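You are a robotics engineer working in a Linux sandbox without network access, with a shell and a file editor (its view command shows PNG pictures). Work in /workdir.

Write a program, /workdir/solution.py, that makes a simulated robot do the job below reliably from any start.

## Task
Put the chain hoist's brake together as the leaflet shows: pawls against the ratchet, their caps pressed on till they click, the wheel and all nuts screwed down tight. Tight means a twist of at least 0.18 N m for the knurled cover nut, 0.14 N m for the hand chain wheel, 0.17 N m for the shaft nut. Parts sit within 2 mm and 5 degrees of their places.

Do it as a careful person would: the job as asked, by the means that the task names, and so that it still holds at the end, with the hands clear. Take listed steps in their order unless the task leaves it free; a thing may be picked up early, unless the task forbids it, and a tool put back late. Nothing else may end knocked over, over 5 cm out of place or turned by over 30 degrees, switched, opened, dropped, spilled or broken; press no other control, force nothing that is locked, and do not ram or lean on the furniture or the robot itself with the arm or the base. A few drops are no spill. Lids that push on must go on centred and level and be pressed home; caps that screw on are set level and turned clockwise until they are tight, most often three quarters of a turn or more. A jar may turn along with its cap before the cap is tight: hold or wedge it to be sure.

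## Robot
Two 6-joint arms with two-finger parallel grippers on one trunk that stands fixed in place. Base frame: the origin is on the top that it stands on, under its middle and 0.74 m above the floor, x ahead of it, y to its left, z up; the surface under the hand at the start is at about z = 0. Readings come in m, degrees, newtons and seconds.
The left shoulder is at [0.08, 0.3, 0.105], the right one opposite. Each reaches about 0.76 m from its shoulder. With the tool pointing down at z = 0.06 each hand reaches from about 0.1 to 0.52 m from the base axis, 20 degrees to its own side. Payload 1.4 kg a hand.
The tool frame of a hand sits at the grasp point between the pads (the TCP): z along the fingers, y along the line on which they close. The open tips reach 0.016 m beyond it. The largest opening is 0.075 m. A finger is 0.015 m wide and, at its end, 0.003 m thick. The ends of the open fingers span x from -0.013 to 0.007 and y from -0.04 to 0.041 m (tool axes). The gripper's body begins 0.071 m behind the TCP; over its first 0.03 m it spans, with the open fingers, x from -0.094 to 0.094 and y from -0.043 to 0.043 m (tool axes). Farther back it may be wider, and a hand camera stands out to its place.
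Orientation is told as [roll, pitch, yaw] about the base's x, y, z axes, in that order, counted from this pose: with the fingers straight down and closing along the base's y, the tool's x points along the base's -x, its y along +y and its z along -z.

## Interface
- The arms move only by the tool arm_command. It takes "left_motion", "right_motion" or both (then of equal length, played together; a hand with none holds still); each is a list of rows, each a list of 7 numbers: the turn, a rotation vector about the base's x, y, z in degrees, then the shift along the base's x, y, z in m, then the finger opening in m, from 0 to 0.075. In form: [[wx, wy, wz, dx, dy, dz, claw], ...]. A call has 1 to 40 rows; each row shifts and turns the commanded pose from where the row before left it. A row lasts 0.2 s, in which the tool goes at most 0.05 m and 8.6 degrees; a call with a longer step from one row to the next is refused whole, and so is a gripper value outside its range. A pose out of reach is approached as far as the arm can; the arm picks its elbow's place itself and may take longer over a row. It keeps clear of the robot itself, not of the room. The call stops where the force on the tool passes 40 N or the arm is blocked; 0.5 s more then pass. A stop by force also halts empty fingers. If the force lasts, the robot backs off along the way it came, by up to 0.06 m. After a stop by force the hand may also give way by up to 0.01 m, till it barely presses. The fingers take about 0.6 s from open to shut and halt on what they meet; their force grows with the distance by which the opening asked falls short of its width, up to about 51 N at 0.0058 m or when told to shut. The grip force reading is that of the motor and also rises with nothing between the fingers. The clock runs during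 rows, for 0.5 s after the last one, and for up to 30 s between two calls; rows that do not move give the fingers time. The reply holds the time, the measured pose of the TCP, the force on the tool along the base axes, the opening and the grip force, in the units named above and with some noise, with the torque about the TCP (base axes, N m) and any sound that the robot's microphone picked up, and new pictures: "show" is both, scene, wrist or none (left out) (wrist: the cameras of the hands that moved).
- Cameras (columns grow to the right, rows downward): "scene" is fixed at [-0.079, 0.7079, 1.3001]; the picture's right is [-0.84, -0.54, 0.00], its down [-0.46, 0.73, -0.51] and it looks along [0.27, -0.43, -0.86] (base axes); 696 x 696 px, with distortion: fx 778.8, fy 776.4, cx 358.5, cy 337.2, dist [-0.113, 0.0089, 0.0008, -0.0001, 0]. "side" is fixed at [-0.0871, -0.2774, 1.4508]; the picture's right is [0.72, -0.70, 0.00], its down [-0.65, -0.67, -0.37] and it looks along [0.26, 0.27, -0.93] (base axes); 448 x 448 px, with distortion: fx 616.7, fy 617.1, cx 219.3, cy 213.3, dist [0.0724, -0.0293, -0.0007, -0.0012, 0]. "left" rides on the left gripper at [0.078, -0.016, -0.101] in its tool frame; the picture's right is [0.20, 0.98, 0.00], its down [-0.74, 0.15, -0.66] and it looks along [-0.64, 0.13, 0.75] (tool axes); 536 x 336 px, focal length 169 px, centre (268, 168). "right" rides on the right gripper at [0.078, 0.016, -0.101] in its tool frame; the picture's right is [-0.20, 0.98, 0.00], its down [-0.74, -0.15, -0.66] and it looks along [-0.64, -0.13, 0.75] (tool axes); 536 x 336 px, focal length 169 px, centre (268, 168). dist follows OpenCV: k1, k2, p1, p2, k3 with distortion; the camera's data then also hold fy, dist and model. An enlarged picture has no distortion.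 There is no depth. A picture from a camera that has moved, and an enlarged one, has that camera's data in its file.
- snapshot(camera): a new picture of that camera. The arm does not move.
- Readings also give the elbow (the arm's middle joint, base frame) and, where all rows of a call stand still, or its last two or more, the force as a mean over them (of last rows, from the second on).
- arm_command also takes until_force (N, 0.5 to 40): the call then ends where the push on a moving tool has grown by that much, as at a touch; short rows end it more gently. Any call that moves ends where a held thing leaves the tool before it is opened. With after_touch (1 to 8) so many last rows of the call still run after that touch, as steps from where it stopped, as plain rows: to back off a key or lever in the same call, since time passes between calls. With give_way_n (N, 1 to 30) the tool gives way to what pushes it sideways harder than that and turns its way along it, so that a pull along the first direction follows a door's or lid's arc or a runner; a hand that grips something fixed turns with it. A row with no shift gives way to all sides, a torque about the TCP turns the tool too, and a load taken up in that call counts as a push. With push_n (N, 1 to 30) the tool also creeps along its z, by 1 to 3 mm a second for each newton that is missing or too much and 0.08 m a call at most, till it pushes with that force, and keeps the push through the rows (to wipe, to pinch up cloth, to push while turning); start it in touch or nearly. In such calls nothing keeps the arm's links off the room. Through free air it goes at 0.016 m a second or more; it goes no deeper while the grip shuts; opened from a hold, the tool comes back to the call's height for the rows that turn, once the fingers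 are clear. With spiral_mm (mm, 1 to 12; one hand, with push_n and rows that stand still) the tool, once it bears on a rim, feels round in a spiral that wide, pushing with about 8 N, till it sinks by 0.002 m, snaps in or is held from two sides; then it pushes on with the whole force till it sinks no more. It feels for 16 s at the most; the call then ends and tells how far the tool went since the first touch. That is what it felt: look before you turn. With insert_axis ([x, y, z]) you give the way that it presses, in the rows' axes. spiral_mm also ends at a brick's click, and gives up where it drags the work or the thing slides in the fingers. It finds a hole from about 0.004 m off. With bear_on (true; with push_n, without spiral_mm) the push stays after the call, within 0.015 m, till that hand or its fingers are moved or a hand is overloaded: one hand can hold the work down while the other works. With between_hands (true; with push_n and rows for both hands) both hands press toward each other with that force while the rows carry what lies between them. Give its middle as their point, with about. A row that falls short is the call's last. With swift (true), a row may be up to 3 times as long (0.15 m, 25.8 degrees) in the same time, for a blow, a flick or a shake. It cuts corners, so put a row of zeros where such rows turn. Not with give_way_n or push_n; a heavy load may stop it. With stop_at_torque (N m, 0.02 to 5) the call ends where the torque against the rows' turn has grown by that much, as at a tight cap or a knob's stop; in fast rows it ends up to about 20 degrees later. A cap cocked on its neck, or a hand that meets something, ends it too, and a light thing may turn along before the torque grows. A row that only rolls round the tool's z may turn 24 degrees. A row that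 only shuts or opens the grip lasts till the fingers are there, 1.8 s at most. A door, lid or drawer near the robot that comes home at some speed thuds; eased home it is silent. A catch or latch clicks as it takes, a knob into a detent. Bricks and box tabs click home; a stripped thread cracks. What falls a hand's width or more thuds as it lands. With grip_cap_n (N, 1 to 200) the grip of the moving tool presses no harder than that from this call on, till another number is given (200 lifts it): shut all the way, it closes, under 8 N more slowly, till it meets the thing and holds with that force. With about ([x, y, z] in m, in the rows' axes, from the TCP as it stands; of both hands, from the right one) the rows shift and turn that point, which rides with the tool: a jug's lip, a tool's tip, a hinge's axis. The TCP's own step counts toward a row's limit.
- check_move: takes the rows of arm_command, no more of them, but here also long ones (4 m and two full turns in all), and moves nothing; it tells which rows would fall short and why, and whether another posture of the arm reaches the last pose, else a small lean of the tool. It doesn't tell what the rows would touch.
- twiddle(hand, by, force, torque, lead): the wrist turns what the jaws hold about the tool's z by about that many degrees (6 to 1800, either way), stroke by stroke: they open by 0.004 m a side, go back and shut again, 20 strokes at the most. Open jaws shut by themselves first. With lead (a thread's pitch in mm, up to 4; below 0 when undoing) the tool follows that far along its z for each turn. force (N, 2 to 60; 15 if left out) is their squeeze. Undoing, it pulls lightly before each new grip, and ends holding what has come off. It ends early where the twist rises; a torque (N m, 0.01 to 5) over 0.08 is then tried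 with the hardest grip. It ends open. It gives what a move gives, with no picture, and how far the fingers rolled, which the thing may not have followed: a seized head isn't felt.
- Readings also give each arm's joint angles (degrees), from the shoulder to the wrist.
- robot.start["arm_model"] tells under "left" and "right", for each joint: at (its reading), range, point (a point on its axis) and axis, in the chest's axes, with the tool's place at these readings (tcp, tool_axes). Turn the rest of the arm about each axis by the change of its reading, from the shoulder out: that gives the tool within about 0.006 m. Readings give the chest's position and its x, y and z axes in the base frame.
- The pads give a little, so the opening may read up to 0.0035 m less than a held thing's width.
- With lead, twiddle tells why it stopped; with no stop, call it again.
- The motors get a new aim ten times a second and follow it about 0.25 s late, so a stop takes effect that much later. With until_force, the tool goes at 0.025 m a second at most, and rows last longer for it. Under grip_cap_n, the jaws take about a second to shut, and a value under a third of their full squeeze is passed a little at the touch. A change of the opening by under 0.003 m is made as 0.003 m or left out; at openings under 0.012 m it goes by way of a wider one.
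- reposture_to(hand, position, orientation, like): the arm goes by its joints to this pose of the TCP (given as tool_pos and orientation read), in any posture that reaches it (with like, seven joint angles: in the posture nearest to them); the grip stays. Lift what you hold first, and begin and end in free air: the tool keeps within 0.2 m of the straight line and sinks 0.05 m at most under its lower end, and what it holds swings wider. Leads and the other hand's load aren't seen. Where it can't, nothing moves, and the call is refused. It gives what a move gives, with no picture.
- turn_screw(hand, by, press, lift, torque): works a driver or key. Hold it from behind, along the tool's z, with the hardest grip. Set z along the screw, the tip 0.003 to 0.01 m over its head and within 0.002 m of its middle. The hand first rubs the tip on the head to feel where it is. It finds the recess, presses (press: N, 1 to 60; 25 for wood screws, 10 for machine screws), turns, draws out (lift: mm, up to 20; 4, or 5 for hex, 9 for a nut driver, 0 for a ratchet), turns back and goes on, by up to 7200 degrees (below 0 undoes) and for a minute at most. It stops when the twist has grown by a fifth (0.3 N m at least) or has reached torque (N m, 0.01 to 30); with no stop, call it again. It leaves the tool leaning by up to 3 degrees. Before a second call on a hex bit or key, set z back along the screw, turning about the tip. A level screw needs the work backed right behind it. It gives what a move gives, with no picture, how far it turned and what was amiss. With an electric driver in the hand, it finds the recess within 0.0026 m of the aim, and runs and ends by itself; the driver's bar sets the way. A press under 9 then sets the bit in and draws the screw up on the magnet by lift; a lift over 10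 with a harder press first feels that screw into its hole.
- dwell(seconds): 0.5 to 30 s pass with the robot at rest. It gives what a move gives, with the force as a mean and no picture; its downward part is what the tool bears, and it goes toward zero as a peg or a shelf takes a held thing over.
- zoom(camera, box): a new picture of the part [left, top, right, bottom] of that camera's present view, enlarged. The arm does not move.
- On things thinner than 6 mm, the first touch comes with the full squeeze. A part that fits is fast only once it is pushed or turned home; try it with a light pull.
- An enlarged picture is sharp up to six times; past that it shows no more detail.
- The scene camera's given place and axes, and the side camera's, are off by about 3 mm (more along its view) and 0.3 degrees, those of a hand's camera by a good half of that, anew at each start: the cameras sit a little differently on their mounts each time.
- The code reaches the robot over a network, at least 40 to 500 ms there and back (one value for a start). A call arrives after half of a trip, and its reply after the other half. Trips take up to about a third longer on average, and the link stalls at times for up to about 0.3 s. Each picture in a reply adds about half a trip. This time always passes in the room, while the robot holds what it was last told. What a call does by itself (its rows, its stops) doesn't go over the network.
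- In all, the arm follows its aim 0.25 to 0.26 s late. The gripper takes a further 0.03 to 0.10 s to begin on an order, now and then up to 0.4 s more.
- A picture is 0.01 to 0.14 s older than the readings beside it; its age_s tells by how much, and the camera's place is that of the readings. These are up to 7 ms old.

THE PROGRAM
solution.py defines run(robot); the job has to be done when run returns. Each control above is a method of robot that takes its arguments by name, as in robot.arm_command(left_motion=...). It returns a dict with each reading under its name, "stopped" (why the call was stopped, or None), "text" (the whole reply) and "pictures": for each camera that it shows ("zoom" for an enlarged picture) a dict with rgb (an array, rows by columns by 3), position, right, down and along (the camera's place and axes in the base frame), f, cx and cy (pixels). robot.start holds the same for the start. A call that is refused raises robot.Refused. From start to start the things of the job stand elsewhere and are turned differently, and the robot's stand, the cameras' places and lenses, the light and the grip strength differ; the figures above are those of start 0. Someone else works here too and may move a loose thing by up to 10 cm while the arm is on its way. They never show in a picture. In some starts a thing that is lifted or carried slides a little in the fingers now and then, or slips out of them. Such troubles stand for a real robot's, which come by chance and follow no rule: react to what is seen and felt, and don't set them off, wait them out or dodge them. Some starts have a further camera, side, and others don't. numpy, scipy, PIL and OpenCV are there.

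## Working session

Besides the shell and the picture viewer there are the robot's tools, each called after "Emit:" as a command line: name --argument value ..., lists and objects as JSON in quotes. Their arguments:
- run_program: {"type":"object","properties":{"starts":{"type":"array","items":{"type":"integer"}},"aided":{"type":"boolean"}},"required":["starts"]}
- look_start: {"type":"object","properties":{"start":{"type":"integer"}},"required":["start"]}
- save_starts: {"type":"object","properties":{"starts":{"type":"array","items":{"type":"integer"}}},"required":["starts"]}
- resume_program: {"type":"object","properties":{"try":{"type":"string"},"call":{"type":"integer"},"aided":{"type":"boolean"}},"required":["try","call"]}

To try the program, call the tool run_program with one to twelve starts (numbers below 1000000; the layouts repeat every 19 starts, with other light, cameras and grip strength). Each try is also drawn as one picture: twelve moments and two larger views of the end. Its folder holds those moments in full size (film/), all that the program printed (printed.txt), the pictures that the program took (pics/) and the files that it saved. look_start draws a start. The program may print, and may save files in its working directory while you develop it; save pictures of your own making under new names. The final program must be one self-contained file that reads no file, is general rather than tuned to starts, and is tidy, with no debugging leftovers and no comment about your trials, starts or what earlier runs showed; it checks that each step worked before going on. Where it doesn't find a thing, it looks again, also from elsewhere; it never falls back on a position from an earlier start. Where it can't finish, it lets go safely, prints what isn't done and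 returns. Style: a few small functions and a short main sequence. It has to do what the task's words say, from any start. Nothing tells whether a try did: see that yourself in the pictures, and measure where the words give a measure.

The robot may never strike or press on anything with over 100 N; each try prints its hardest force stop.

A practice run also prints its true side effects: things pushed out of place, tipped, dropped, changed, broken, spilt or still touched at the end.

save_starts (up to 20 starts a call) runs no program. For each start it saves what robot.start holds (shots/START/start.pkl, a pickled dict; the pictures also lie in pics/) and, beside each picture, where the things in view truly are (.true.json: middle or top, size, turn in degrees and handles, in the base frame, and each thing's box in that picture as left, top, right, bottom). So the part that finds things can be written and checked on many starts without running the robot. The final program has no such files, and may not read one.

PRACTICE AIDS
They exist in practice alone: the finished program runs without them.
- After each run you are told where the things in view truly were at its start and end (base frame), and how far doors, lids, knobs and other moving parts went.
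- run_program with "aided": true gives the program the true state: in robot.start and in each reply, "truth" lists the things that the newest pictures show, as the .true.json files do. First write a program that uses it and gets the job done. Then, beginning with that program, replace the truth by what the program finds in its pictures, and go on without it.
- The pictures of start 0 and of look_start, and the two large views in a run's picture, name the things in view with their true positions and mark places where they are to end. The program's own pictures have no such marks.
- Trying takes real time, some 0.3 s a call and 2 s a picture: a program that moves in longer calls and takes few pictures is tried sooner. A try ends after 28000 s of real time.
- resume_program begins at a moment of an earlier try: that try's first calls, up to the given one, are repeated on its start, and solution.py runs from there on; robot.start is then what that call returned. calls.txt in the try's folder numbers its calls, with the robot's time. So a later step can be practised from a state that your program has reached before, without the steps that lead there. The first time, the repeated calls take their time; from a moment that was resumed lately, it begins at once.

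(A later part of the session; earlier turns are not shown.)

```bash
cd /workdir && ls && wc -l src/*.py dev/*.py && cat src/a_geom.py src/b_models.py
```

```text
dev
mont.py
pics
runs
shots
solution.py
src
start0
tr.py
   123 src/a_geom.py
   194 src/b_models.py
   182 src/c_vision.py
   205 src/d_arm.py
   193 src/e_plan.py
    92 src/e_seek.py
   116 src/f_bench.py
   214 src/g_skills.py
    49 src/i_main.py
    34 dev/ba.py
    41 dev/ba2.py
     2 dev/build.py
    72 dev/cal.py
  1366 dev/core.py
    99 dev/dbg.py
    18 dev/driver_aided.py
    84 dev/exp.py
    26 dev/h19.py
    57 dev/kin.py
    24 dev/kin0.py
     9 dev/m.py
    41 dev/sv.py
    14 dev/t1.py
    68 dev/t10.py
    18 dev/t11.py
    23 dev/t12.py
     9 dev/t13.py
     9 dev/t14.py
    17 dev/t15.py
    17 dev/t16.py
    12 dev/t17.py
     7 dev/t18.py
     8 dev/t19.py
    20 dev/t2.py
    14 dev/t20.py
    22 dev/t3.py
    24 dev/t4.py
    18 dev/t5.py
    30 dev/t6.py
    10 dev/t7.py
    26 dev/t8.py
    53 dev/t9.py
    44 dev/util.py
   172 dev/vis.py
  3876 total
"""Assembles the brake of a chain hoist. Lengths are in mm, angles in degrees, poses are 4x4 matrices.

Every part is known by a small solid model whose edges are fitted to the pictures. The fixed hoist serves as
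the gauge against which each arm's readings are corrected.
"""
import itertools
from dataclasses import dataclass, field

import cv2
import numpy as np
from scipy.spatial import ConvexHull
from scipy.spatial.transform import Rotation

inv = np.linalg.inv
norm = np.linalg.norm
random = np.random.default_rng(0)


class Trouble(Exception):
    """A step that did not work."""


# ---------------------------------------------------------------- poses

def shift(x=0.0, y=0.0, z=0.0):
    pose = np.tile(np.eye(4), np.broadcast(x, y, z).shape + (1, 1))
    pose[..., 0, 3], pose[..., 1, 3], pose[..., 2, 3] = x, y, z
    return pose


def turn(axis, angle):
    i, j = {"x": (1, 2), "y": (2, 0), "z": (0, 1)}[axis]
    pose = np.tile(np.eye(4), np.shape(angle) + (1, 1))
    pose[..., i, i] = pose[..., j, j] = np.cos(np.radians(angle))
    pose[..., j, i] = np.sin(np.radians(angle))
    pose[..., i, j] = -pose[..., j, i]
    return pose


def twist(step):
    """The pose for a rotation vector followed by a shift."""
    step = np.asarray(step, float)
    pose = shift(*step.T[3:])
    pose[..., :3, :3] = Rotation.from_rotvec(step[..., :3], degrees=True).as_matrix()
    return pose


def untwist(pose):
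    return np.concatenate([Rotation.from_matrix(pose[..., :3, :3]).as_rotvec(degrees=True), pose[..., :3, 3]], -1)


def apply(pose, points):
    if pose.ndim == 2:
        return points @ pose[:3, :3].T + pose[:3, 3]
    return points @ pose[..., :3, :3].swapaxes(-1, -2) + pose[..., None, :3, 3]


def difference(start, end):
    """The turn and the shift from one pose to another, in the base's axes."""
    return np.concatenate([untwist(end @ inv(start))[..., :3], end[..., :3, 3] - start[..., :3, 3]], -1)


def moved(pose, step):
    return shift(*(pose[:3, 3] + step[3:])) @ twist([*step[:3], 0, 0, 0]) @ shift(*-pose[:3, 3]) @ pose


def yaw_of(pose):
    return np.degrees(np.arctan2(pose[1, 0], pose[0, 0]))


def lean_of(pose):
    return np.degrees(np.arccos(np.clip(pose[2, 2], -1, 1)))


def levelled(pose):
    return shift(*pose[:3, 3]) @ turn("z", yaw_of(pose))


def wrapped(angle, period=360):
    return (angle + period / 2) % period - period / 2


# ---------------------------------------------------------------- kinematics

DOWN = np.diag([-1.0, 1, -1, 1])
LOWEST = np.array([-140, -88, 2, -88, -88, -118])
HIGHEST = np.array([140, 118, 175, 88, 88, 118])
UPPER_ARM, FOREARM, WRIST, HAND = 264, (245, 60), 74, (-44, 0, -166.3)


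def chain(joints):
    """Frames of shoulder, elbow, wrist, hand and tool, counted from the arm's foot."""
    swing, lift, bend, pitch, lean, roll = np.moveaxis(joints, -1, 0)
    shoulder = shift(z=105) @ turn("z", swing) @ shift(20) @ turn("y", lift)
    elbow = shoulder @ shift(z=UPPER_ARM) @ turn("y", bend - 90)
    wrist = elbow @ shift(FOREARM[0], 0, FOREARM[1]) @ turn("y", pitch - 90)
    hand = wrist @ shift(z=-WRIST) @ turn("x", lean) @ turn("z", roll)
    return shoulder, elbow, wrist, hand, hand @ shift(*HAND) @ DOWN


def solve(tool):
    """Joint angles for tool poses counted from the arm's foot, nan where they are too far."""
    hand = tool @ DOWN @ shift(*-np.array(HAND))
    x, y, z = np.moveaxis(hand[..., :3, 3], -1, 0)
    swing = np.arctan2(y, x)
    rest = turn("z", -np.degrees(swing)) @ hand
    tip = np.arctan2(rest[..., 0, 2], rest[..., 2, 2])
    lean = -np.arcsin(rest[..., 1, 2].clip(-1, 1))
    roll = np.arctan2(rest[..., 1, 0], rest[..., 1, 1])
    out, up = np.hypot(x, y) - 20 + WRIST * np.sin(tip), z - 105 + WRIST * np.cos(tip)
    fore = np.hypot(*FOREARM)
    cosine = (out ** 2 + up ** 2 - UPPER_ARM ** 2 - fore ** 2) / (2 * UPPER_ARM * fore)
    knee = np.arccos(np.where(np.abs(cosine) <= 1, cosine, np.nan))
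    lift = np.arctan2(out, up) - np.arctan2(fore * np.sin(knee), UPPER_ARM + fore * np.cos(knee))
    bend = knee + np.arctan2(FOREARM[1], FOREARM[0])
    return np.degrees(np.stack([swing, lift, bend, np.pi + tip - lift - bend, lean, roll], -1))


def leeway(joints):
    """How far the joints are from their limits."""
    return np.nan_to_num(np.minimum(joints - LOWEST, HIGHEST - joints).min(-1), nan=-90)


# ---------------------------------------------------------------- models

def circle(radius, x=0, y=0, corners=40, phase=0):
    angle = np.radians(phase + np.arange(corners) * 360 / corners)
    return np.c_[x + radius * np.cos(angle), y + radius * np.sin(angle)]


def rectangle(half_x, half_y, x=0, y=0):
    return np.array([(half_x, -half_y), (half_x, half_y), (-half_x, half_y), (-half_x, -half_y)]) + [x, y]


def hull(*outlines):
    points = np.vstack(outlines)
    return points[ConvexHull(points).vertices]


class Prism:
    """An upright solid with an anticlockwise outline. A clockwise outline is the rim of a hole."""

    def __init__(self, corners, bottom, top, rims=("bottom", "top"), tint=None):
        self.corners, self.bottom, self.top, self.rims, self.tint = np.array(corners, float), bottom, top, rims, tint
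        sides = np.roll(self.corners, -1, 0) - self.corners
        lengths = norm(sides, axis=1)
        self.along = sides / lengths[:, None]
        self.normals = self.along[:, ::-1] * [1, -1]
        self.opaque = (self.corners * self.normals).sum(1) @ lengths > 0
        self.sharp = (self.along * np.roll(self.along, 1, 0)).sum(1) < 0.7
        counts = np.maximum(1, np.round(lengths / 2)).astype(int)
        self.side = np.repeat(np.arange(len(counts)), counts)
        fractions = np.concatenate([(np.arange(n) + 0.5) / n for n in counts])
        self.rim = self.corners[self.side] + sides[self.side] * fractions[:, None]
        self.levels = np.linspace(bottom, top, 2 * max(1, int((top - bottom) / 1.5)) + 1)[1::2]
        walls = ConvexHull(self.corners[::1 if self.sharp.any() or len(counts) < 20 else 2]).equations
        self.planes = np.vstack([np.insert(walls, 2, 0, 1), [0, 0, 1, -top], [0, 0, -1, bottom]])
        self.middle = self.corners.mean(0)
        radii = norm(self.corners - self.middle, axis=1)
        self.radius, self.round = radii.max(), len(radii) >= 12 and np.ptp(radii) < 4
        spots = self.rim[::len(self.rim) // 12 + 1]
        self.face = np.insert(self.middle + 0.75 * (spots - self.middle), 2, top, 1)

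    def edges(self, eye):
        """Points and directions of the edges that face the eye."""
        front = ((eye[:2] - self.corners) * self.normals).sum(1) > 0
        points, along = [np.zeros((0, 3))], [np.zeros((0, 3))]
        for rim, level, open_to_eye in (("top", self.top, eye[2] > self.top),
                                        ("bottom", self.bottom, eye[2] < self.bottom)):
            if rim in self.rims:
                seen = front[self.side] | open_to_eye
                points.append(np.insert(self.rim[seen], 2, level, 1))
                along.append(np.insert(self.along[self.side][seen], 2, 0, 1))
        if self.opaque and self.top - self.bottom > 1:
            for corner in self.corners[(front != np.roll(front, 1)) | (self.sharp & front)]:
                points.append(np.c_[np.tile(corner, (len(self.levels), 1)), self.levels])
                along.append(np.tile([0.0, 0, 1], (len(self.levels), 1)))
        return np.vstack(points), np.vstack(along)

    def distance(self, points):
        """How far points are from this solid and all that is under it."""
        if self.round:
            beside = norm(points[:, :2] - self.middle, axis=1) - self.radius
        else:
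            beside = (points @ self.planes[:-2, :3].T + self.planes[:-2, 3]).max(1)
        above = points[:, 2] - self.top
        return np.hypot(beside.clip(0), above.clip(0)) + np.maximum(beside, above).clip(None, 0)

    def placed(self, pose):
        """This solid after a shift and a turn about the vertical."""
        corners = apply(pose, np.insert(self.corners, 2, 0, 1))[:, :2]
        return Prism(corners, self.bottom + pose[2, 3], self.top + pose[2, 3], self.rims, self.tint)


class Wire:
    """A line of edges that is always in view."""
    opaque = False

    def __init__(self, corners, counts, tint=None):
        corners, self.tint = np.array(corners, float), tint
        sides = np.diff(corners, axis=0)
        self.points = np.vstack([np.linspace(a, b, 2 * n + 1)[1::2] for a, b, n in zip(corners, corners[1:], counts)])
        self.along = np.repeat(sides / norm(sides, axis=1)[:, None], counts, 0)
        self.face = 0.9 * self.points[::5] + 0.1 * self.points.mean(0)

    def edges(self, eye):
        return self.points, self.along


def finger_outlines(width):
    corners = [(6.3, 18.5, -40), (5.7, 7.57, -12.3), (5.7, 2.8, 14.55), (5.7, -0.1, 14.55), (-6.2, -0.1, 14.25),
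               (-31.1, 0.4, -15)]
    return [Wire([(x, s * (width / 2 + y), z) for x, y, z in corners], [14, 20, 8, 8, 20]) for s in (1, -1)]


def rod(radius, bottom, top, x=0, y=0, **options):
    return Prism(circle(radius, x, y), bottom, top, **options)


def bore(radius, top, x=0, y=0):
    return Prism(circle(radius, x, y)[::-1], top - 1, top, rims=["top"])


def ring(radius, height, hole, tint):
    return [rod(radius, 0, height, tint=tint), bore(hole, height)]


# Tints are the logarithms of red over green and of blue over green, less those of the table.
STEEL, PAPER, BLUE, RED = (-.14, .27), (-.1, .2), (-.4, .62), (.95, .15)
ORANGE, BRASS, BROWN = (.6, -.4), (.2, -.65), (.36, 0)
PLATE = 85
STUD, POST = 47, 70


def hoist_model():
    model = [Prism(hull(circle(64, corners=48), circle(16, 0, POST, 24), circle(16, 0, -POST, 24)), -5, 0, tint=ORANGE),
             rod(7, 0, 30, rims=["bottom"]), rod(6.5, 30, 59, rims=["top"]), rod(5, 59, 71.5)]
    for s in (1, -1):
        model += [rod(7, 0, 76, y=s * POST), rod(4, 76, 86.6, y=s * POST), rod(2.5, 0, 13.3, s * 44.56, s * 24.97),
                  rod(7, 0, 8, s * STUD), rod(4, 8, 16.7, s * STUD), rod(3, 16.7, 23, s * STUD)]
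    return [solid.placed(shift(z=PLATE)) for solid in model]


def pawl_model():
    angle = np.radians(np.linspace(55.5, 317, 30))
    return [Prism([*8.8 * np.c_[np.cos(angle), np.sin(angle)], (20.4, 6.9), (23, 25.4)], 0, 8, tint=BLUE), bore(4.3, 8)]


def ratchet_model():
    teeth = np.stack([circle(29.4, corners=24), circle(26.5, corners=24, phase=0.5)], 1).reshape(-1, 2)
    return [Prism(teeth, 0, 6, tint=STEEL), bore(16, 6)]


def hexagon(flats, bottom, top):
    return Prism(circle(flats / np.sqrt(3), corners=6, phase=30), bottom, top, tint=STEEL)


@dataclass(eq=False)
class Kind:
    """What a part looks like and how it is held: by faces so far apart, about a level, with the tips so high."""
    name: str
    model: list
    width: float
    level: float
    tips: float
    yaws: np.ndarray = field(default_factory=lambda: np.arange(0, 360, 10))
    period: float = 0

    @property
    def height(self):
        return max(solid.top for solid in self.model)

    @property
    def radius(self):
        return max(norm(solid.corners, axis=1).max() for solid in self.model)


FLATS = np.arange(30, 360, 60)
HOIST = hoist_model()
HOIST_STAND = [Prism(rectangle(75, 100), 0, 23), rod(64, 23, 80, rims=[]), rod(28, 59, 68, 119), bore(17, 68, 119)]
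HOIST_ROOM = [Prism(rectangle(45, 10, 60), 0, 70)]
REST = [Prism(rectangle(125, 85), 0, 12), Prism(rectangle(115, 11, y=45), 12, 21),
        Prism(rectangle(115, 6, y=-45), 12, 21)]
LEAFLET = [Wire([(0, -210, 3), (0, 210, 3), (150, 210, 260), (150, -210, 260), (0, -210, 3)], [30, 22, 30, 22], PAPER)]
LEAFLET_ROOM = [Prism(rectangle(100 - 12.5 * k, 210, 100 + 12.5 * k), 43 * k, 43 * k + 43) for k in range(6)]
HUB = Kind("brake hub", [rod(26, 0, 6, tint=STEEL), rod(11, 6, 16.2), bore(7.2, 17.8)], 22, 12, 7.5)
DISC = Kind("friction disc", ring(26, 3, 11.4, BROWN), 52, 1.5, -1.5)
BUSH = Kind("bronze bush", ring(14.9, 6, 11.25, BRASS), 29.8, 3.5, 0.5)
RATCHET = Kind("ratchet ring", ratchet_model(), 58.5, 3.5, 0.5)
PAWL = Kind("pawl", pawl_model(), 17.6, 5, 1, np.array([43, 30, 17, 223, 210, 197]), 360)
CAP = Kind("pawl cap", [rod(7.45, 0, 10.5, rims=["bottom"], tint=RED), rod(6.2, 11.9, 12, rims=["top"])], 14.9, 7, 2)
WHEEL = Kind("hand chain wheel", [hexagon(30.35, 24.85, 39), bore(7, 39), Prism(circle(54.12, corners=12), 10.4, 13.4),
                                  Prism(circle(54.12, corners=12), 21.85, 24.85, tint=STEEL)], 30, 34, 29, FLATS + 60)
WASHER = Kind("check washer", ring(13, 4, 5.2, STEEL), 26, 2.2, 0)
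SHAFT_NUT = Kind("shaft nut", [hexagon(24, 0, 11), bore(5.25, 11)], 24, 6.5, 1.5, FLATS)
GUARD = Kind("wheel guard", [Prism(rectangle(87.8, 26.85), 14.3, 17, tint=ORANGE), bore(4.8, 17, POST),
                             bore(4.8, 17, -POST), Prism(rectangle(60, 26.85), 0, 14.3, ["bottom"])],
             54, 11, 4, np.array([0, 180]), 180)
COVER_NUT = Kind("knurled cover nut", [rod(13.5, 3, 13, tint=BRASS), rod(8.9, 0, 3, rims=["bottom"]), bore(4.25, 13)],
                 27, 8.5, 3)
ON_REST = [(HUB, shift(-85, -45, 21)), (BUSH, shift(-5, -45, 21)), (WASHER, shift(70, -45, 21)),
           (DISC, shift(-88, 45, 21)), (DISC, shift(-2, 45, 21)), (RATCHET, shift(87, 45, 21))]
ON_TABLE = [GUARD, WHEEL, PAWL, PAWL, CAP, CAP, COVER_NUT, COVER_NUT, SHAFT_NUT]


@dataclass(eq=False)
class Part:
    """A part and where it was last seen."""
    kind: Kind
    pose: np.ndarray
    fitted: bool = False
    bad_grips: list = field(default_factory=list)

    def solids(self):
        return [solid.placed(self.pose) for solid in self.kind.model if solid.opaque]
```

```bash
cd /workdir && cat src/c_vision.py src/d_arm.py
```

```text
# ---------------------------------------------------------------- fitting models to pictures

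class View:
    """A picture, the pose of its camera, and the solids that may stand in its way."""

    def __init__(self, picture, pose=None, screens=()):
        self.lens = np.array([[picture["f"], 0, picture["cx"]],
                              [0, picture.get("fy", picture["f"]), picture["cy"]], [0, 0, 1]])
        self.rgb = picture["rgb"]
        if "dist" in picture:
            self.rgb = cv2.undistort(self.rgb, self.lens, np.array(picture["dist"]))
        self.pose = camera_pose(picture) if pose is None else pose
        self.screens = list(screens)
        self.image = cv2.GaussianBlur(self.rgb.astype(np.float32), (0, 0), 0.7)
        self.size = np.array(self.rgb.shape[1::-1])
        self.fields = {}

    def pixels(self, points):
        seen = apply(inv(self.pose), points)
        return seen[..., :2] / seen[..., 2:].clip(1) * self.lens.diagonal()[:2] + self.lens[:2, 2] - 0.5

    def shows(self, pixels):
        return ((pixels > 2) & (pixels < self.size - 3)).all(-1)

    def scale(self, pose):
        """Pixels per mm at a pose."""
        return self.lens[0, 0] / max((inv(self.pose) @ pose)[2, 3], 30)

    def edge_field(self, blur):
        """Edge strength times the doubled direction of the gradient."""
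        blur = round(max(blur, 0.5), 1)
        if blur not in self.fields:
            image = np.log(self.image + 25)
            gx, gy = (cv2.Sobel(image, cv2.CV_32F, i, 1 - i, scale=1 / 8) for i in (1, 0))
            xx, yy, xy = (gx * gx).sum(2), (gy * gy).sum(2), (gx * gy).sum(2)
            doubled = np.dstack([xx - yy, 2 * xy]) / (xx + yy + 0.05 ** 2)[..., None]
            self.fields[blur] = cv2.GaussianBlur(doubled, (0, 0), blur)
        return self.fields[blur]


def camera_pose(picture):
    pose = shift(*1000 * np.array(picture["position"]))
    axes = np.column_stack([picture["right"], picture["down"], picture["along"]])
    pose[:3, :3] = Rotation.from_matrix(axes).as_matrix()
    return pose


def sample(image, pixels):
    return cv2.remap(image, pixels.astype(np.float32), None, cv2.INTER_LINEAR)


def hidden(points, eye, planes):
    """Which points a convex solid, given by its planes, hides from the eye."""
    near, far = points @ planes[:, :3].T + planes[:, 3], planes[:, :3] @ eye + planes[:, 3]
    crossing = near / np.where(near == far, 1e-9, near - far)
    enter = np.where(near > 0, np.where(far > 0, np.inf, crossing), 0).max(1)
    leave = np.where((near <= 0) & (far > 0), crossing, 1).min(1)
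    return enter < leave


def unscreened(points, view):
    seen = np.ones(len(points), bool)
    for planes in view.screens:
        seen &= ~hidden(points, view.pose[:3, 3], planes)
    return seen


def outline(model, pose, view):
    """Points on the edges of a model that the view can see, and their directions, in the model's frame."""
    eye = apply(inv(pose), view.pose[:3, 3])
    edges = [solid.edges(eye) for solid in model]
    points, along = (np.vstack(column) for column in zip(*edges))
    owner = np.repeat(np.arange(len(model)), [len(e[0]) for e in edges])
    seen = unscreened(apply(pose, points), view)
    for i, solid in enumerate(model):
        if solid.opaque:
            seen &= (owner == i) | ~hidden(points, eye, solid.planes + [0, 0, 0, 0.3])
    return points[seen], along[seen]


def projected(view, poses, points, along):
    """Pixels of edge points, the edges' directions there, and pixels per mm along them."""
    pixels = view.pixels(apply(poses, points))
    direction = (view.pixels(apply(poses, points + 0.1 * along)) - pixels) * 10
    length = norm(direction, axis=-1, keepdims=True) + 1e-9
    return pixels, direction / length, length[..., 0]


def edges_across(view, pixels, direction, reach):
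    """Offsets and weights of the strongest picture edges on a line across each model edge."""
    step = max(0.5, reach / 24)
    offsets = np.arange(-int(reach / step) - 2, int(reach / step) + 3) * step
    line = pixels[:, None] + (direction[:, ::-1] * [1, -1])[:, None] * offsets[:, None]
    profile = sum(sample(view.image, line + k * direction[:, None]) for k in (-1.5, 0, 1.5)) / 3
    slope = np.gradient(profile, offsets, axis=1)
    steep, contrast = norm(slope, axis=2), norm(slope / (profile + 25), axis=2)[:, 1:-1]
    left, middle, right = steep[:, :-2], steep[:, 1:-1], steep[:, 2:]
    at = offsets[1:-1] + step * np.clip(0.5 * (left - right) / np.minimum(left - 2 * middle + right, -1e-9), -.5, .5)
    weight = ((middle >= left) & (middle > right)) * contrast ** 2 / (contrast ** 2 + 0.04 ** 2)
    weight *= np.sqrt(contrast / contrast.max(1, keepdims=True).clip(1e-6))
    best = np.argsort(-weight, 1)[:, :4]
    return np.take_along_axis(at, best, 1), np.take_along_axis(weight, best, 1)


def edge_equations(model, pose, view, tolerance):
    points, along = outline(model, pose, view)
    pixels, direction, length = projected(view, pose, points, along)
    inside = view.shows(pixels)
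    if inside.sum() < 5:
        return None
    points, pixels, direction = points[inside], pixels[inside], direction[inside]
    to_camera = inv(view.pose) @ pose
    seen = apply(to_camera, points)
    zoom = view.lens[0, 0] / seen[:, 2]
    spread = max(0.6, tolerance * np.median(zoom))
    at, weight = edges_across(view, pixels, direction, 3 * spread + 1)
    normal = direction[:, ::-1] * [1, -1]
    pull = np.c_[normal, -(normal * seen[:, :2]).sum(1) / seen[:, 2]] * zoom[:, None] @ to_camera[:3, :3] / spread
    return np.c_[np.radians(np.cross(points, pull)), pull], at / spread, weight, np.minimum(1, length[inside] / zoom)


@dataclass
class Fit:
    pose: np.ndarray
    score: float = 0.0
    certainty: np.ndarray = None


def fit(model, views, guess, spread, tolerances=(1.5, 1, 0.6, 0.4, 0.25), start=None):
    """Pulls a model's edges onto the pictures' edges. The spread is that of the guess, in the model's frame."""
    found = Fit(guess if start is None else start)
    prior = np.diag(1 / np.square(spread))
    for tolerance in tolerances:
        equations = [e for e in (edge_equations(model, found.pose, v, tolerance) for v in views) if e]
        if not equations:
            return Fit(found.pose)
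        slopes, at, weight, length = (np.concatenate(column) for column in zip(*equations))
        back, step = prior @ untwist(inv(guess) @ found.pose), np.zeros(6)
        for _ in range(10):
            match = weight * np.exp(-0.5 * (at - (slopes @ step)[:, None]) ** 2)
            total = match.sum(1)
            trust = length * total / (total + 0.3) / 4
            certainty = slopes.T @ (slopes * trust[:, None])
            step = np.linalg.solve(prior + certainty, slopes.T @ (trust * (match * at).sum(1) / (total + 1e-9)) - back)
        found = Fit(found.pose @ twist(step), match.max(1) @ length / (length.sum() + 3), certainty)
    return found


def likeness(model, view, poses, blur):
    """A quick score of how well the model's outline lies on edges, for many similar poses."""
    points, along = outline(model, poses[0], view)
    if len(points) < 5:
        return np.zeros(len(poses))
    every = max(1, len(points) // 150)
    pixels, direction, _ = projected(view, poses, points[::every], along[::every])
    edge, (dx, dy) = sample(view.edge_field(blur), pixels), np.moveaxis(direction, -1, 0)
    return -(edge[..., 0] * (dx * dx - dy * dy) + edge[..., 1] * 2 * dx * dy).mean(1)


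def search(model, view, guess, spread, pivot=None, count=1500):
    """The few most promising poses around a guess. They are spread about the pivot, or the guess itself."""
    pivot = guess if pivot is None else pivot
    steps = random.normal(size=(count, 6)) * spread
    steps[0] = 0
    blur = np.clip(0.25 * max(spread[3:]) * view.scale(guess), 1.5, 12)
    for narrowing in (0.3, 0.12, 0.05):
        poses = pivot @ twist(steps) @ inv(pivot) @ guess
        best = np.argsort(-likeness(model, view, poses, blur))[:30]
        steps = np.repeat(steps[best], count // 30, 0)
        steps += random.normal(size=steps.shape) * spread * narrowing
        blur = max(1.2, 0.55 * blur)
    return poses[best[:12:3]]


def best_fit(model, views, guess, spread, pivot=None, count=1500):
    """Searches in the last view, and fits to all."""
    spread = np.asarray(spread, float)
    loose = spread if pivot is None else [5, 5, 5, 30, 30, 30]
    starts = [guess, *search(model, views[-1], guess, spread, pivot, count)]
    return max((fit(model, views, guess, loose, start=start) for start in starts), key=lambda f: f.score)


# ---------------------------------------------------------------- one arm

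OPEN = 75
STIFFNESS = 3
BACKLASH = np.array([.16, .07, .07, .06, .08, .04])
TIP = np.array([7, 0, 16])
FINGER = np.array([(6, 15, 3), (-6, 15, 3), (6, -12, 7.6), (-29, -12, 5),
                   (7, -62, 27), (-72, -62, 20), (7, -82, 27), (-72, -82, 20)])


def hand_solids(width):
    """Corners of the two fingers and of their rail, in the tool's frame."""
    fingers = [[(x, s * (width / 2 + y), z) for x, z, thickness in FINGER for y in (0, thickness)] for s in (1, -1)]
    rail = list(itertools.product((-96, 10), (-46, 46), (-63, -100)))
    return [np.array(corners, float) for corners in (*fingers, rail)]


class Arm:
    """Takes and gives true poses. The errors of joints, foot, camera mount and sag are learnt from pictures."""

    def __init__(self, robot, side):
        self.robot, self.side = robot, side
        self.outward = 1 if side == "left" else -1
        self.foot = shift(60, 300 * self.outward)
        self.errors = np.r_[np.zeros(6), 0, -0.8, 0, 0, 0, -1.5, np.zeros(6), 0.25, 0.3, 0]
        self.doubt = np.diag(np.square([1, .7, .7, 4, 3, 4, .4, .4, .1, 15, 10, 3,
                                        .2, .2, .2, 1.5, 1.5, 1.5, .4, .4, .3]))
        self.motors, self.lag, self.heard = None, np.zeros(6), ""
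        self.note(robot.start)
        self.command, self.opening = self.reading, OPEN
        self.picture = robot.start["pictures"][side]
        self.mount = inv(self.reading) @ camera_pose(self.picture)

    @property
    def neighbour(self):
        """The room that the other arm takes up when it is parked."""
        return Prism(rectangle(55, 190, 65, -500 * self.outward), 0, 420)

    def note(self, reply):
        rotation = Rotation.from_euler("xyz", reply[self.side + "_orientation"], degrees=True).as_rotvec(degrees=True)
        self.reading = twist([*rotation, *1000 * np.array(reply[self.side + "_tool_pos"])]) @ DOWN
        self.take_up(solve(inv(self.foot) @ self.reading))
        self.width = 1000 * reply[self.side + "_width"]
        self.reply = reply
        self.heard += "".join(line for line in reply["text"].splitlines() if "heard" in line)

    def take_up(self, motors):
        """Keeps track of how the links trail their motors within the backlash."""
        if self.motors is not None:
            self.lag = np.clip(self.lag - (motors - self.motors), -BACKLASH, BACKLASH)
        self.motors = motors

    @staticmethod
    def slack(joints, errors):
        """By how much the joints stand off their readings."""
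        upper, fore, hand = np.radians(np.moveaxis(np.cumsum(joints[..., 1:4], -1), -1, 0))
        at_wrist = np.sin(hand)
        at_elbow = np.sin(fore) + 0.3 * at_wrist
        loads = np.stack([at_elbow + 1.2 * np.sin(upper), at_elbow, at_wrist], -1)
        return errors[:6] + np.insert(loads * errors[18:], [0, 3, 3], 0, -1)

    def frames(self, motors, errors=None):
        errors = self.errors if errors is None else errors
        foot = self.foot @ twist(errors[6:12])
        return [foot @ frame for frame in chain(motors + self.slack(motors, errors))]

    def motors_for(self, tool):
        joints = solve(inv(self.foot @ twist(self.errors[6:12])) @ tool)
        return joints - self.slack(joints - self.slack(joints, self.errors), self.errors)

    @property
    def tool(self):
        return self.frames(self.motors + self.lag)[-1]

    def camera(self, errors=None):
        errors = self.errors if errors is None else errors
        return self.frames(self.motors + self.lag, errors)[-1] @ twist(errors[12:18]) @ self.mount

    def learn(self, view, found, truth, spread):
        """Corrects the errors from the sighting of a thing whose pose is known to within the spread."""
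        seen, errors = inv(view.pose) @ found.pose, self.errors
        self.doubt[9:12, 9:12] += 0.3 ** 2 * np.eye(3)
        noise = inv(found.certainty + 1e-4 * np.eye(6)) + np.diag(np.square(spread))
        for _ in range(3):
            trials = errors + np.vstack([np.zeros(len(errors)), 0.01 * np.eye(len(errors))])
            misses = np.array([untwist(inv(self.camera(trial) @ seen) @ truth) for trial in trials])
            slopes = (misses[1:] - misses[0]).T / 0.01
            gain = self.doubt @ slopes.T @ inv(slopes @ self.doubt @ slopes.T + noise)
            errors = self.errors - gain @ (misses[0] + slopes @ (self.errors - errors))
        self.errors, self.doubt = errors, self.doubt - gain @ slopes @ self.doubt

    def find_fingers(self):
        """Corrects the camera's mount from where it sees the fingertips."""
        view = self.look(apply(self.tool, np.array([0, 0, 3.0])), 38)
        view.screens = []
        found = best_fit(finger_outlines(self.width), [view], self.tool, [.15, .15, .15, 2, 2, 2])
        if found.score > 0.5:
            self.mount = inv(found.pose) @ self.tool @ self.mount
            self.doubt[15:18, 15:18] = 0.3 ** 2 * np.eye(3)
        return found.score > 0.5

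    def screens(self):
        return [ConvexHull(apply(self.tool, corners)).equations - [0, 0, 0, 1.5] for corners in hand_solids(self.width)]

    def bulk(self):
        """Rough screens for the whole arm."""
        joints = [frame[:3, 3] for frame in self.frames(self.motors)[:4]] + [apply(self.tool, np.array([-44, 0, -90.0]))]
        cube = np.array(list(itertools.product((-36, 36), repeat=3)))
        return [ConvexHull(np.vstack([a + cube, b + cube])).equations for a, b in zip(joints, joints[1:])] + self.screens()

    def look(self, point, radius):
        """An enlarged picture of what lies around a point."""
        picture = enlarge(self.robot, self.side, View(self.picture, self.camera()), point, radius)
        return View(picture, self.camera(), self.screens())

    def aim(self):
        """The true pose that the present command stands for."""
        return self.frames(solve(inv(self.foot) @ self.command))[-1]

    def can_reach(self, poses, margin=1):
        return leeway(self.motors_for(poses)) > margin

    def is_allowed(self, pose):
        step = difference(self.command, self.foot @ chain(self.motors_for(pose))[-1]) / 6
        reply = self.robot.check_move(**{self.side + "_motion": [[*step[:3], *step[3:] / 1000, 0.03]] * 6})
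        return "no clear posture" not in reply["text"]

    def run(self, path, pace=35, swing=7.5, opening=None, **options):
        """Moves along a path of joint readings, by at most pace mm and swing degrees a row."""
        path = np.vstack([solve(inv(self.foot) @ self.command), path])
        tools = chain(path)[-1]
        steps = difference(tools[:-1], tools[1:])
        time = np.cumsum([0, *np.maximum(norm(steps[:, :3], axis=1) / swing, norm(steps[:, 3:], axis=1) / pace)])
        ticks = np.linspace(0, time[-1], int(time[-1]) + 2)
        tools = self.foot @ chain(np.column_stack([np.interp(ticks, time, joint) for joint in path.T]))[-1]
        self.command = tools[-1]
        if np.ptp(path, axis=0).max() > 10:
            self.take_up(path[int(0.85 * (len(path) - 1))])
        return self.play(difference(tools[:-1], tools[1:]), opening, **options)

    def play(self, steps, opening=None, **options):
        """Sends rows of turns and shifts, and tells whether they ran to their end."""
        self.opening = self.opening if opening is None else float(np.clip(opening, 0, OPEN))
        rows = [[*step[:3], *step[3:] / 1000, self.opening / 1000] for step in steps]
        for first in range(0, len(rows), 40):
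            self.note(self.robot.arm_command(**{self.side + "_motion": rows[first:first + 40]}, **options))
            if self.reply["stopped"]:
                self.command = self.reading
                return False
        return True

    def follow(self, poses, **options):
        motors = self.motors_for(poses)
        if leeway(motors).min() < -1.5:
            raise Trouble(f"the {self.side} arm cannot reach there")
        return self.run(motors, **options)

    def move(self, pose, **options):
        """Moves the tool along a straight line."""
        start = self.aim()
        step = difference(start, pose)
        return self.follow(np.array([moved(start, step * t) for t in np.linspace(0, 1, 9)[1:]]), **options)

    def highest(self, pose, rise):
        """The pose raised by as much of the rise as the arm can manage."""
        poses = shift(z=np.linspace(0, rise, 21)) @ pose
        return poses[max(0, np.argmin([*self.can_reach(poses), False]) - 1)]

    def jaws(self, opening, **options):
        self.play(np.zeros((1, 6)), opening, **options)

    def bear_down(self, force, seconds=0.6, **options):
        rows = np.zeros((round(seconds / 0.2), 6))
        self.play(rows, push_n=force, insert_axis=[0, 0, -1], **options)
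        self.command = shift(z=0 if self.reply["stopped"] else -force / STIFFNESS) @ self.reading

    def trim(self, gain):
        """Makes later moves take up the error that is left against the present aim."""
        self.command = moved(self.command, gain * difference(self.aim(), self.tool))

    def settle(self, pose, within=0.8):
        """Comes down to a pose in free air, each time by the same way, so that friction and backlash repeat."""
        for _ in range(4):
            motors, above = self.motors_for(np.array([pose, self.highest(pose, 8)]))
            self.run(above + np.sign(above - motors) * [.5, .5, 0, 0, .7, .7], pace=12)
            self.run(motors, pace=4)
            error = norm(difference(pose, self.tool)[3:])
            self.trim(0.9 if error > 1.5 else 0.5)
            if error < within:
                return
        if error > 3:
            raise Trouble(f"the {self.side} arm does not get to where it is sent")


def enlarge(robot, camera, whole, point, radius, distortion=(0, 0)):
    """Zooms in on a point, given the camera's whole view."""
    at = shift(*point[:3])
    offset = (whole.pixels(at[:3, 3]) - whole.lens[:2, 2]) / whole.lens.diagonal()[:2]
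    offset *= 1 + distortion[0] * (offset @ offset) + distortion[1] * (offset @ offset) ** 2
    half = whole.size / 2 * np.clip(2 * radius * whole.scale(at) / whole.size[1], 1 / 6, 1)
    middle = np.clip(offset * whole.lens.diagonal()[:2] + whole.lens[:2, 2], half, whole.size - half)
    box = [int(round(side)) for side in (*middle - half, *middle + half)]
    return robot.zoom(camera=camera, box=box)["pictures"]["zoom"]
```

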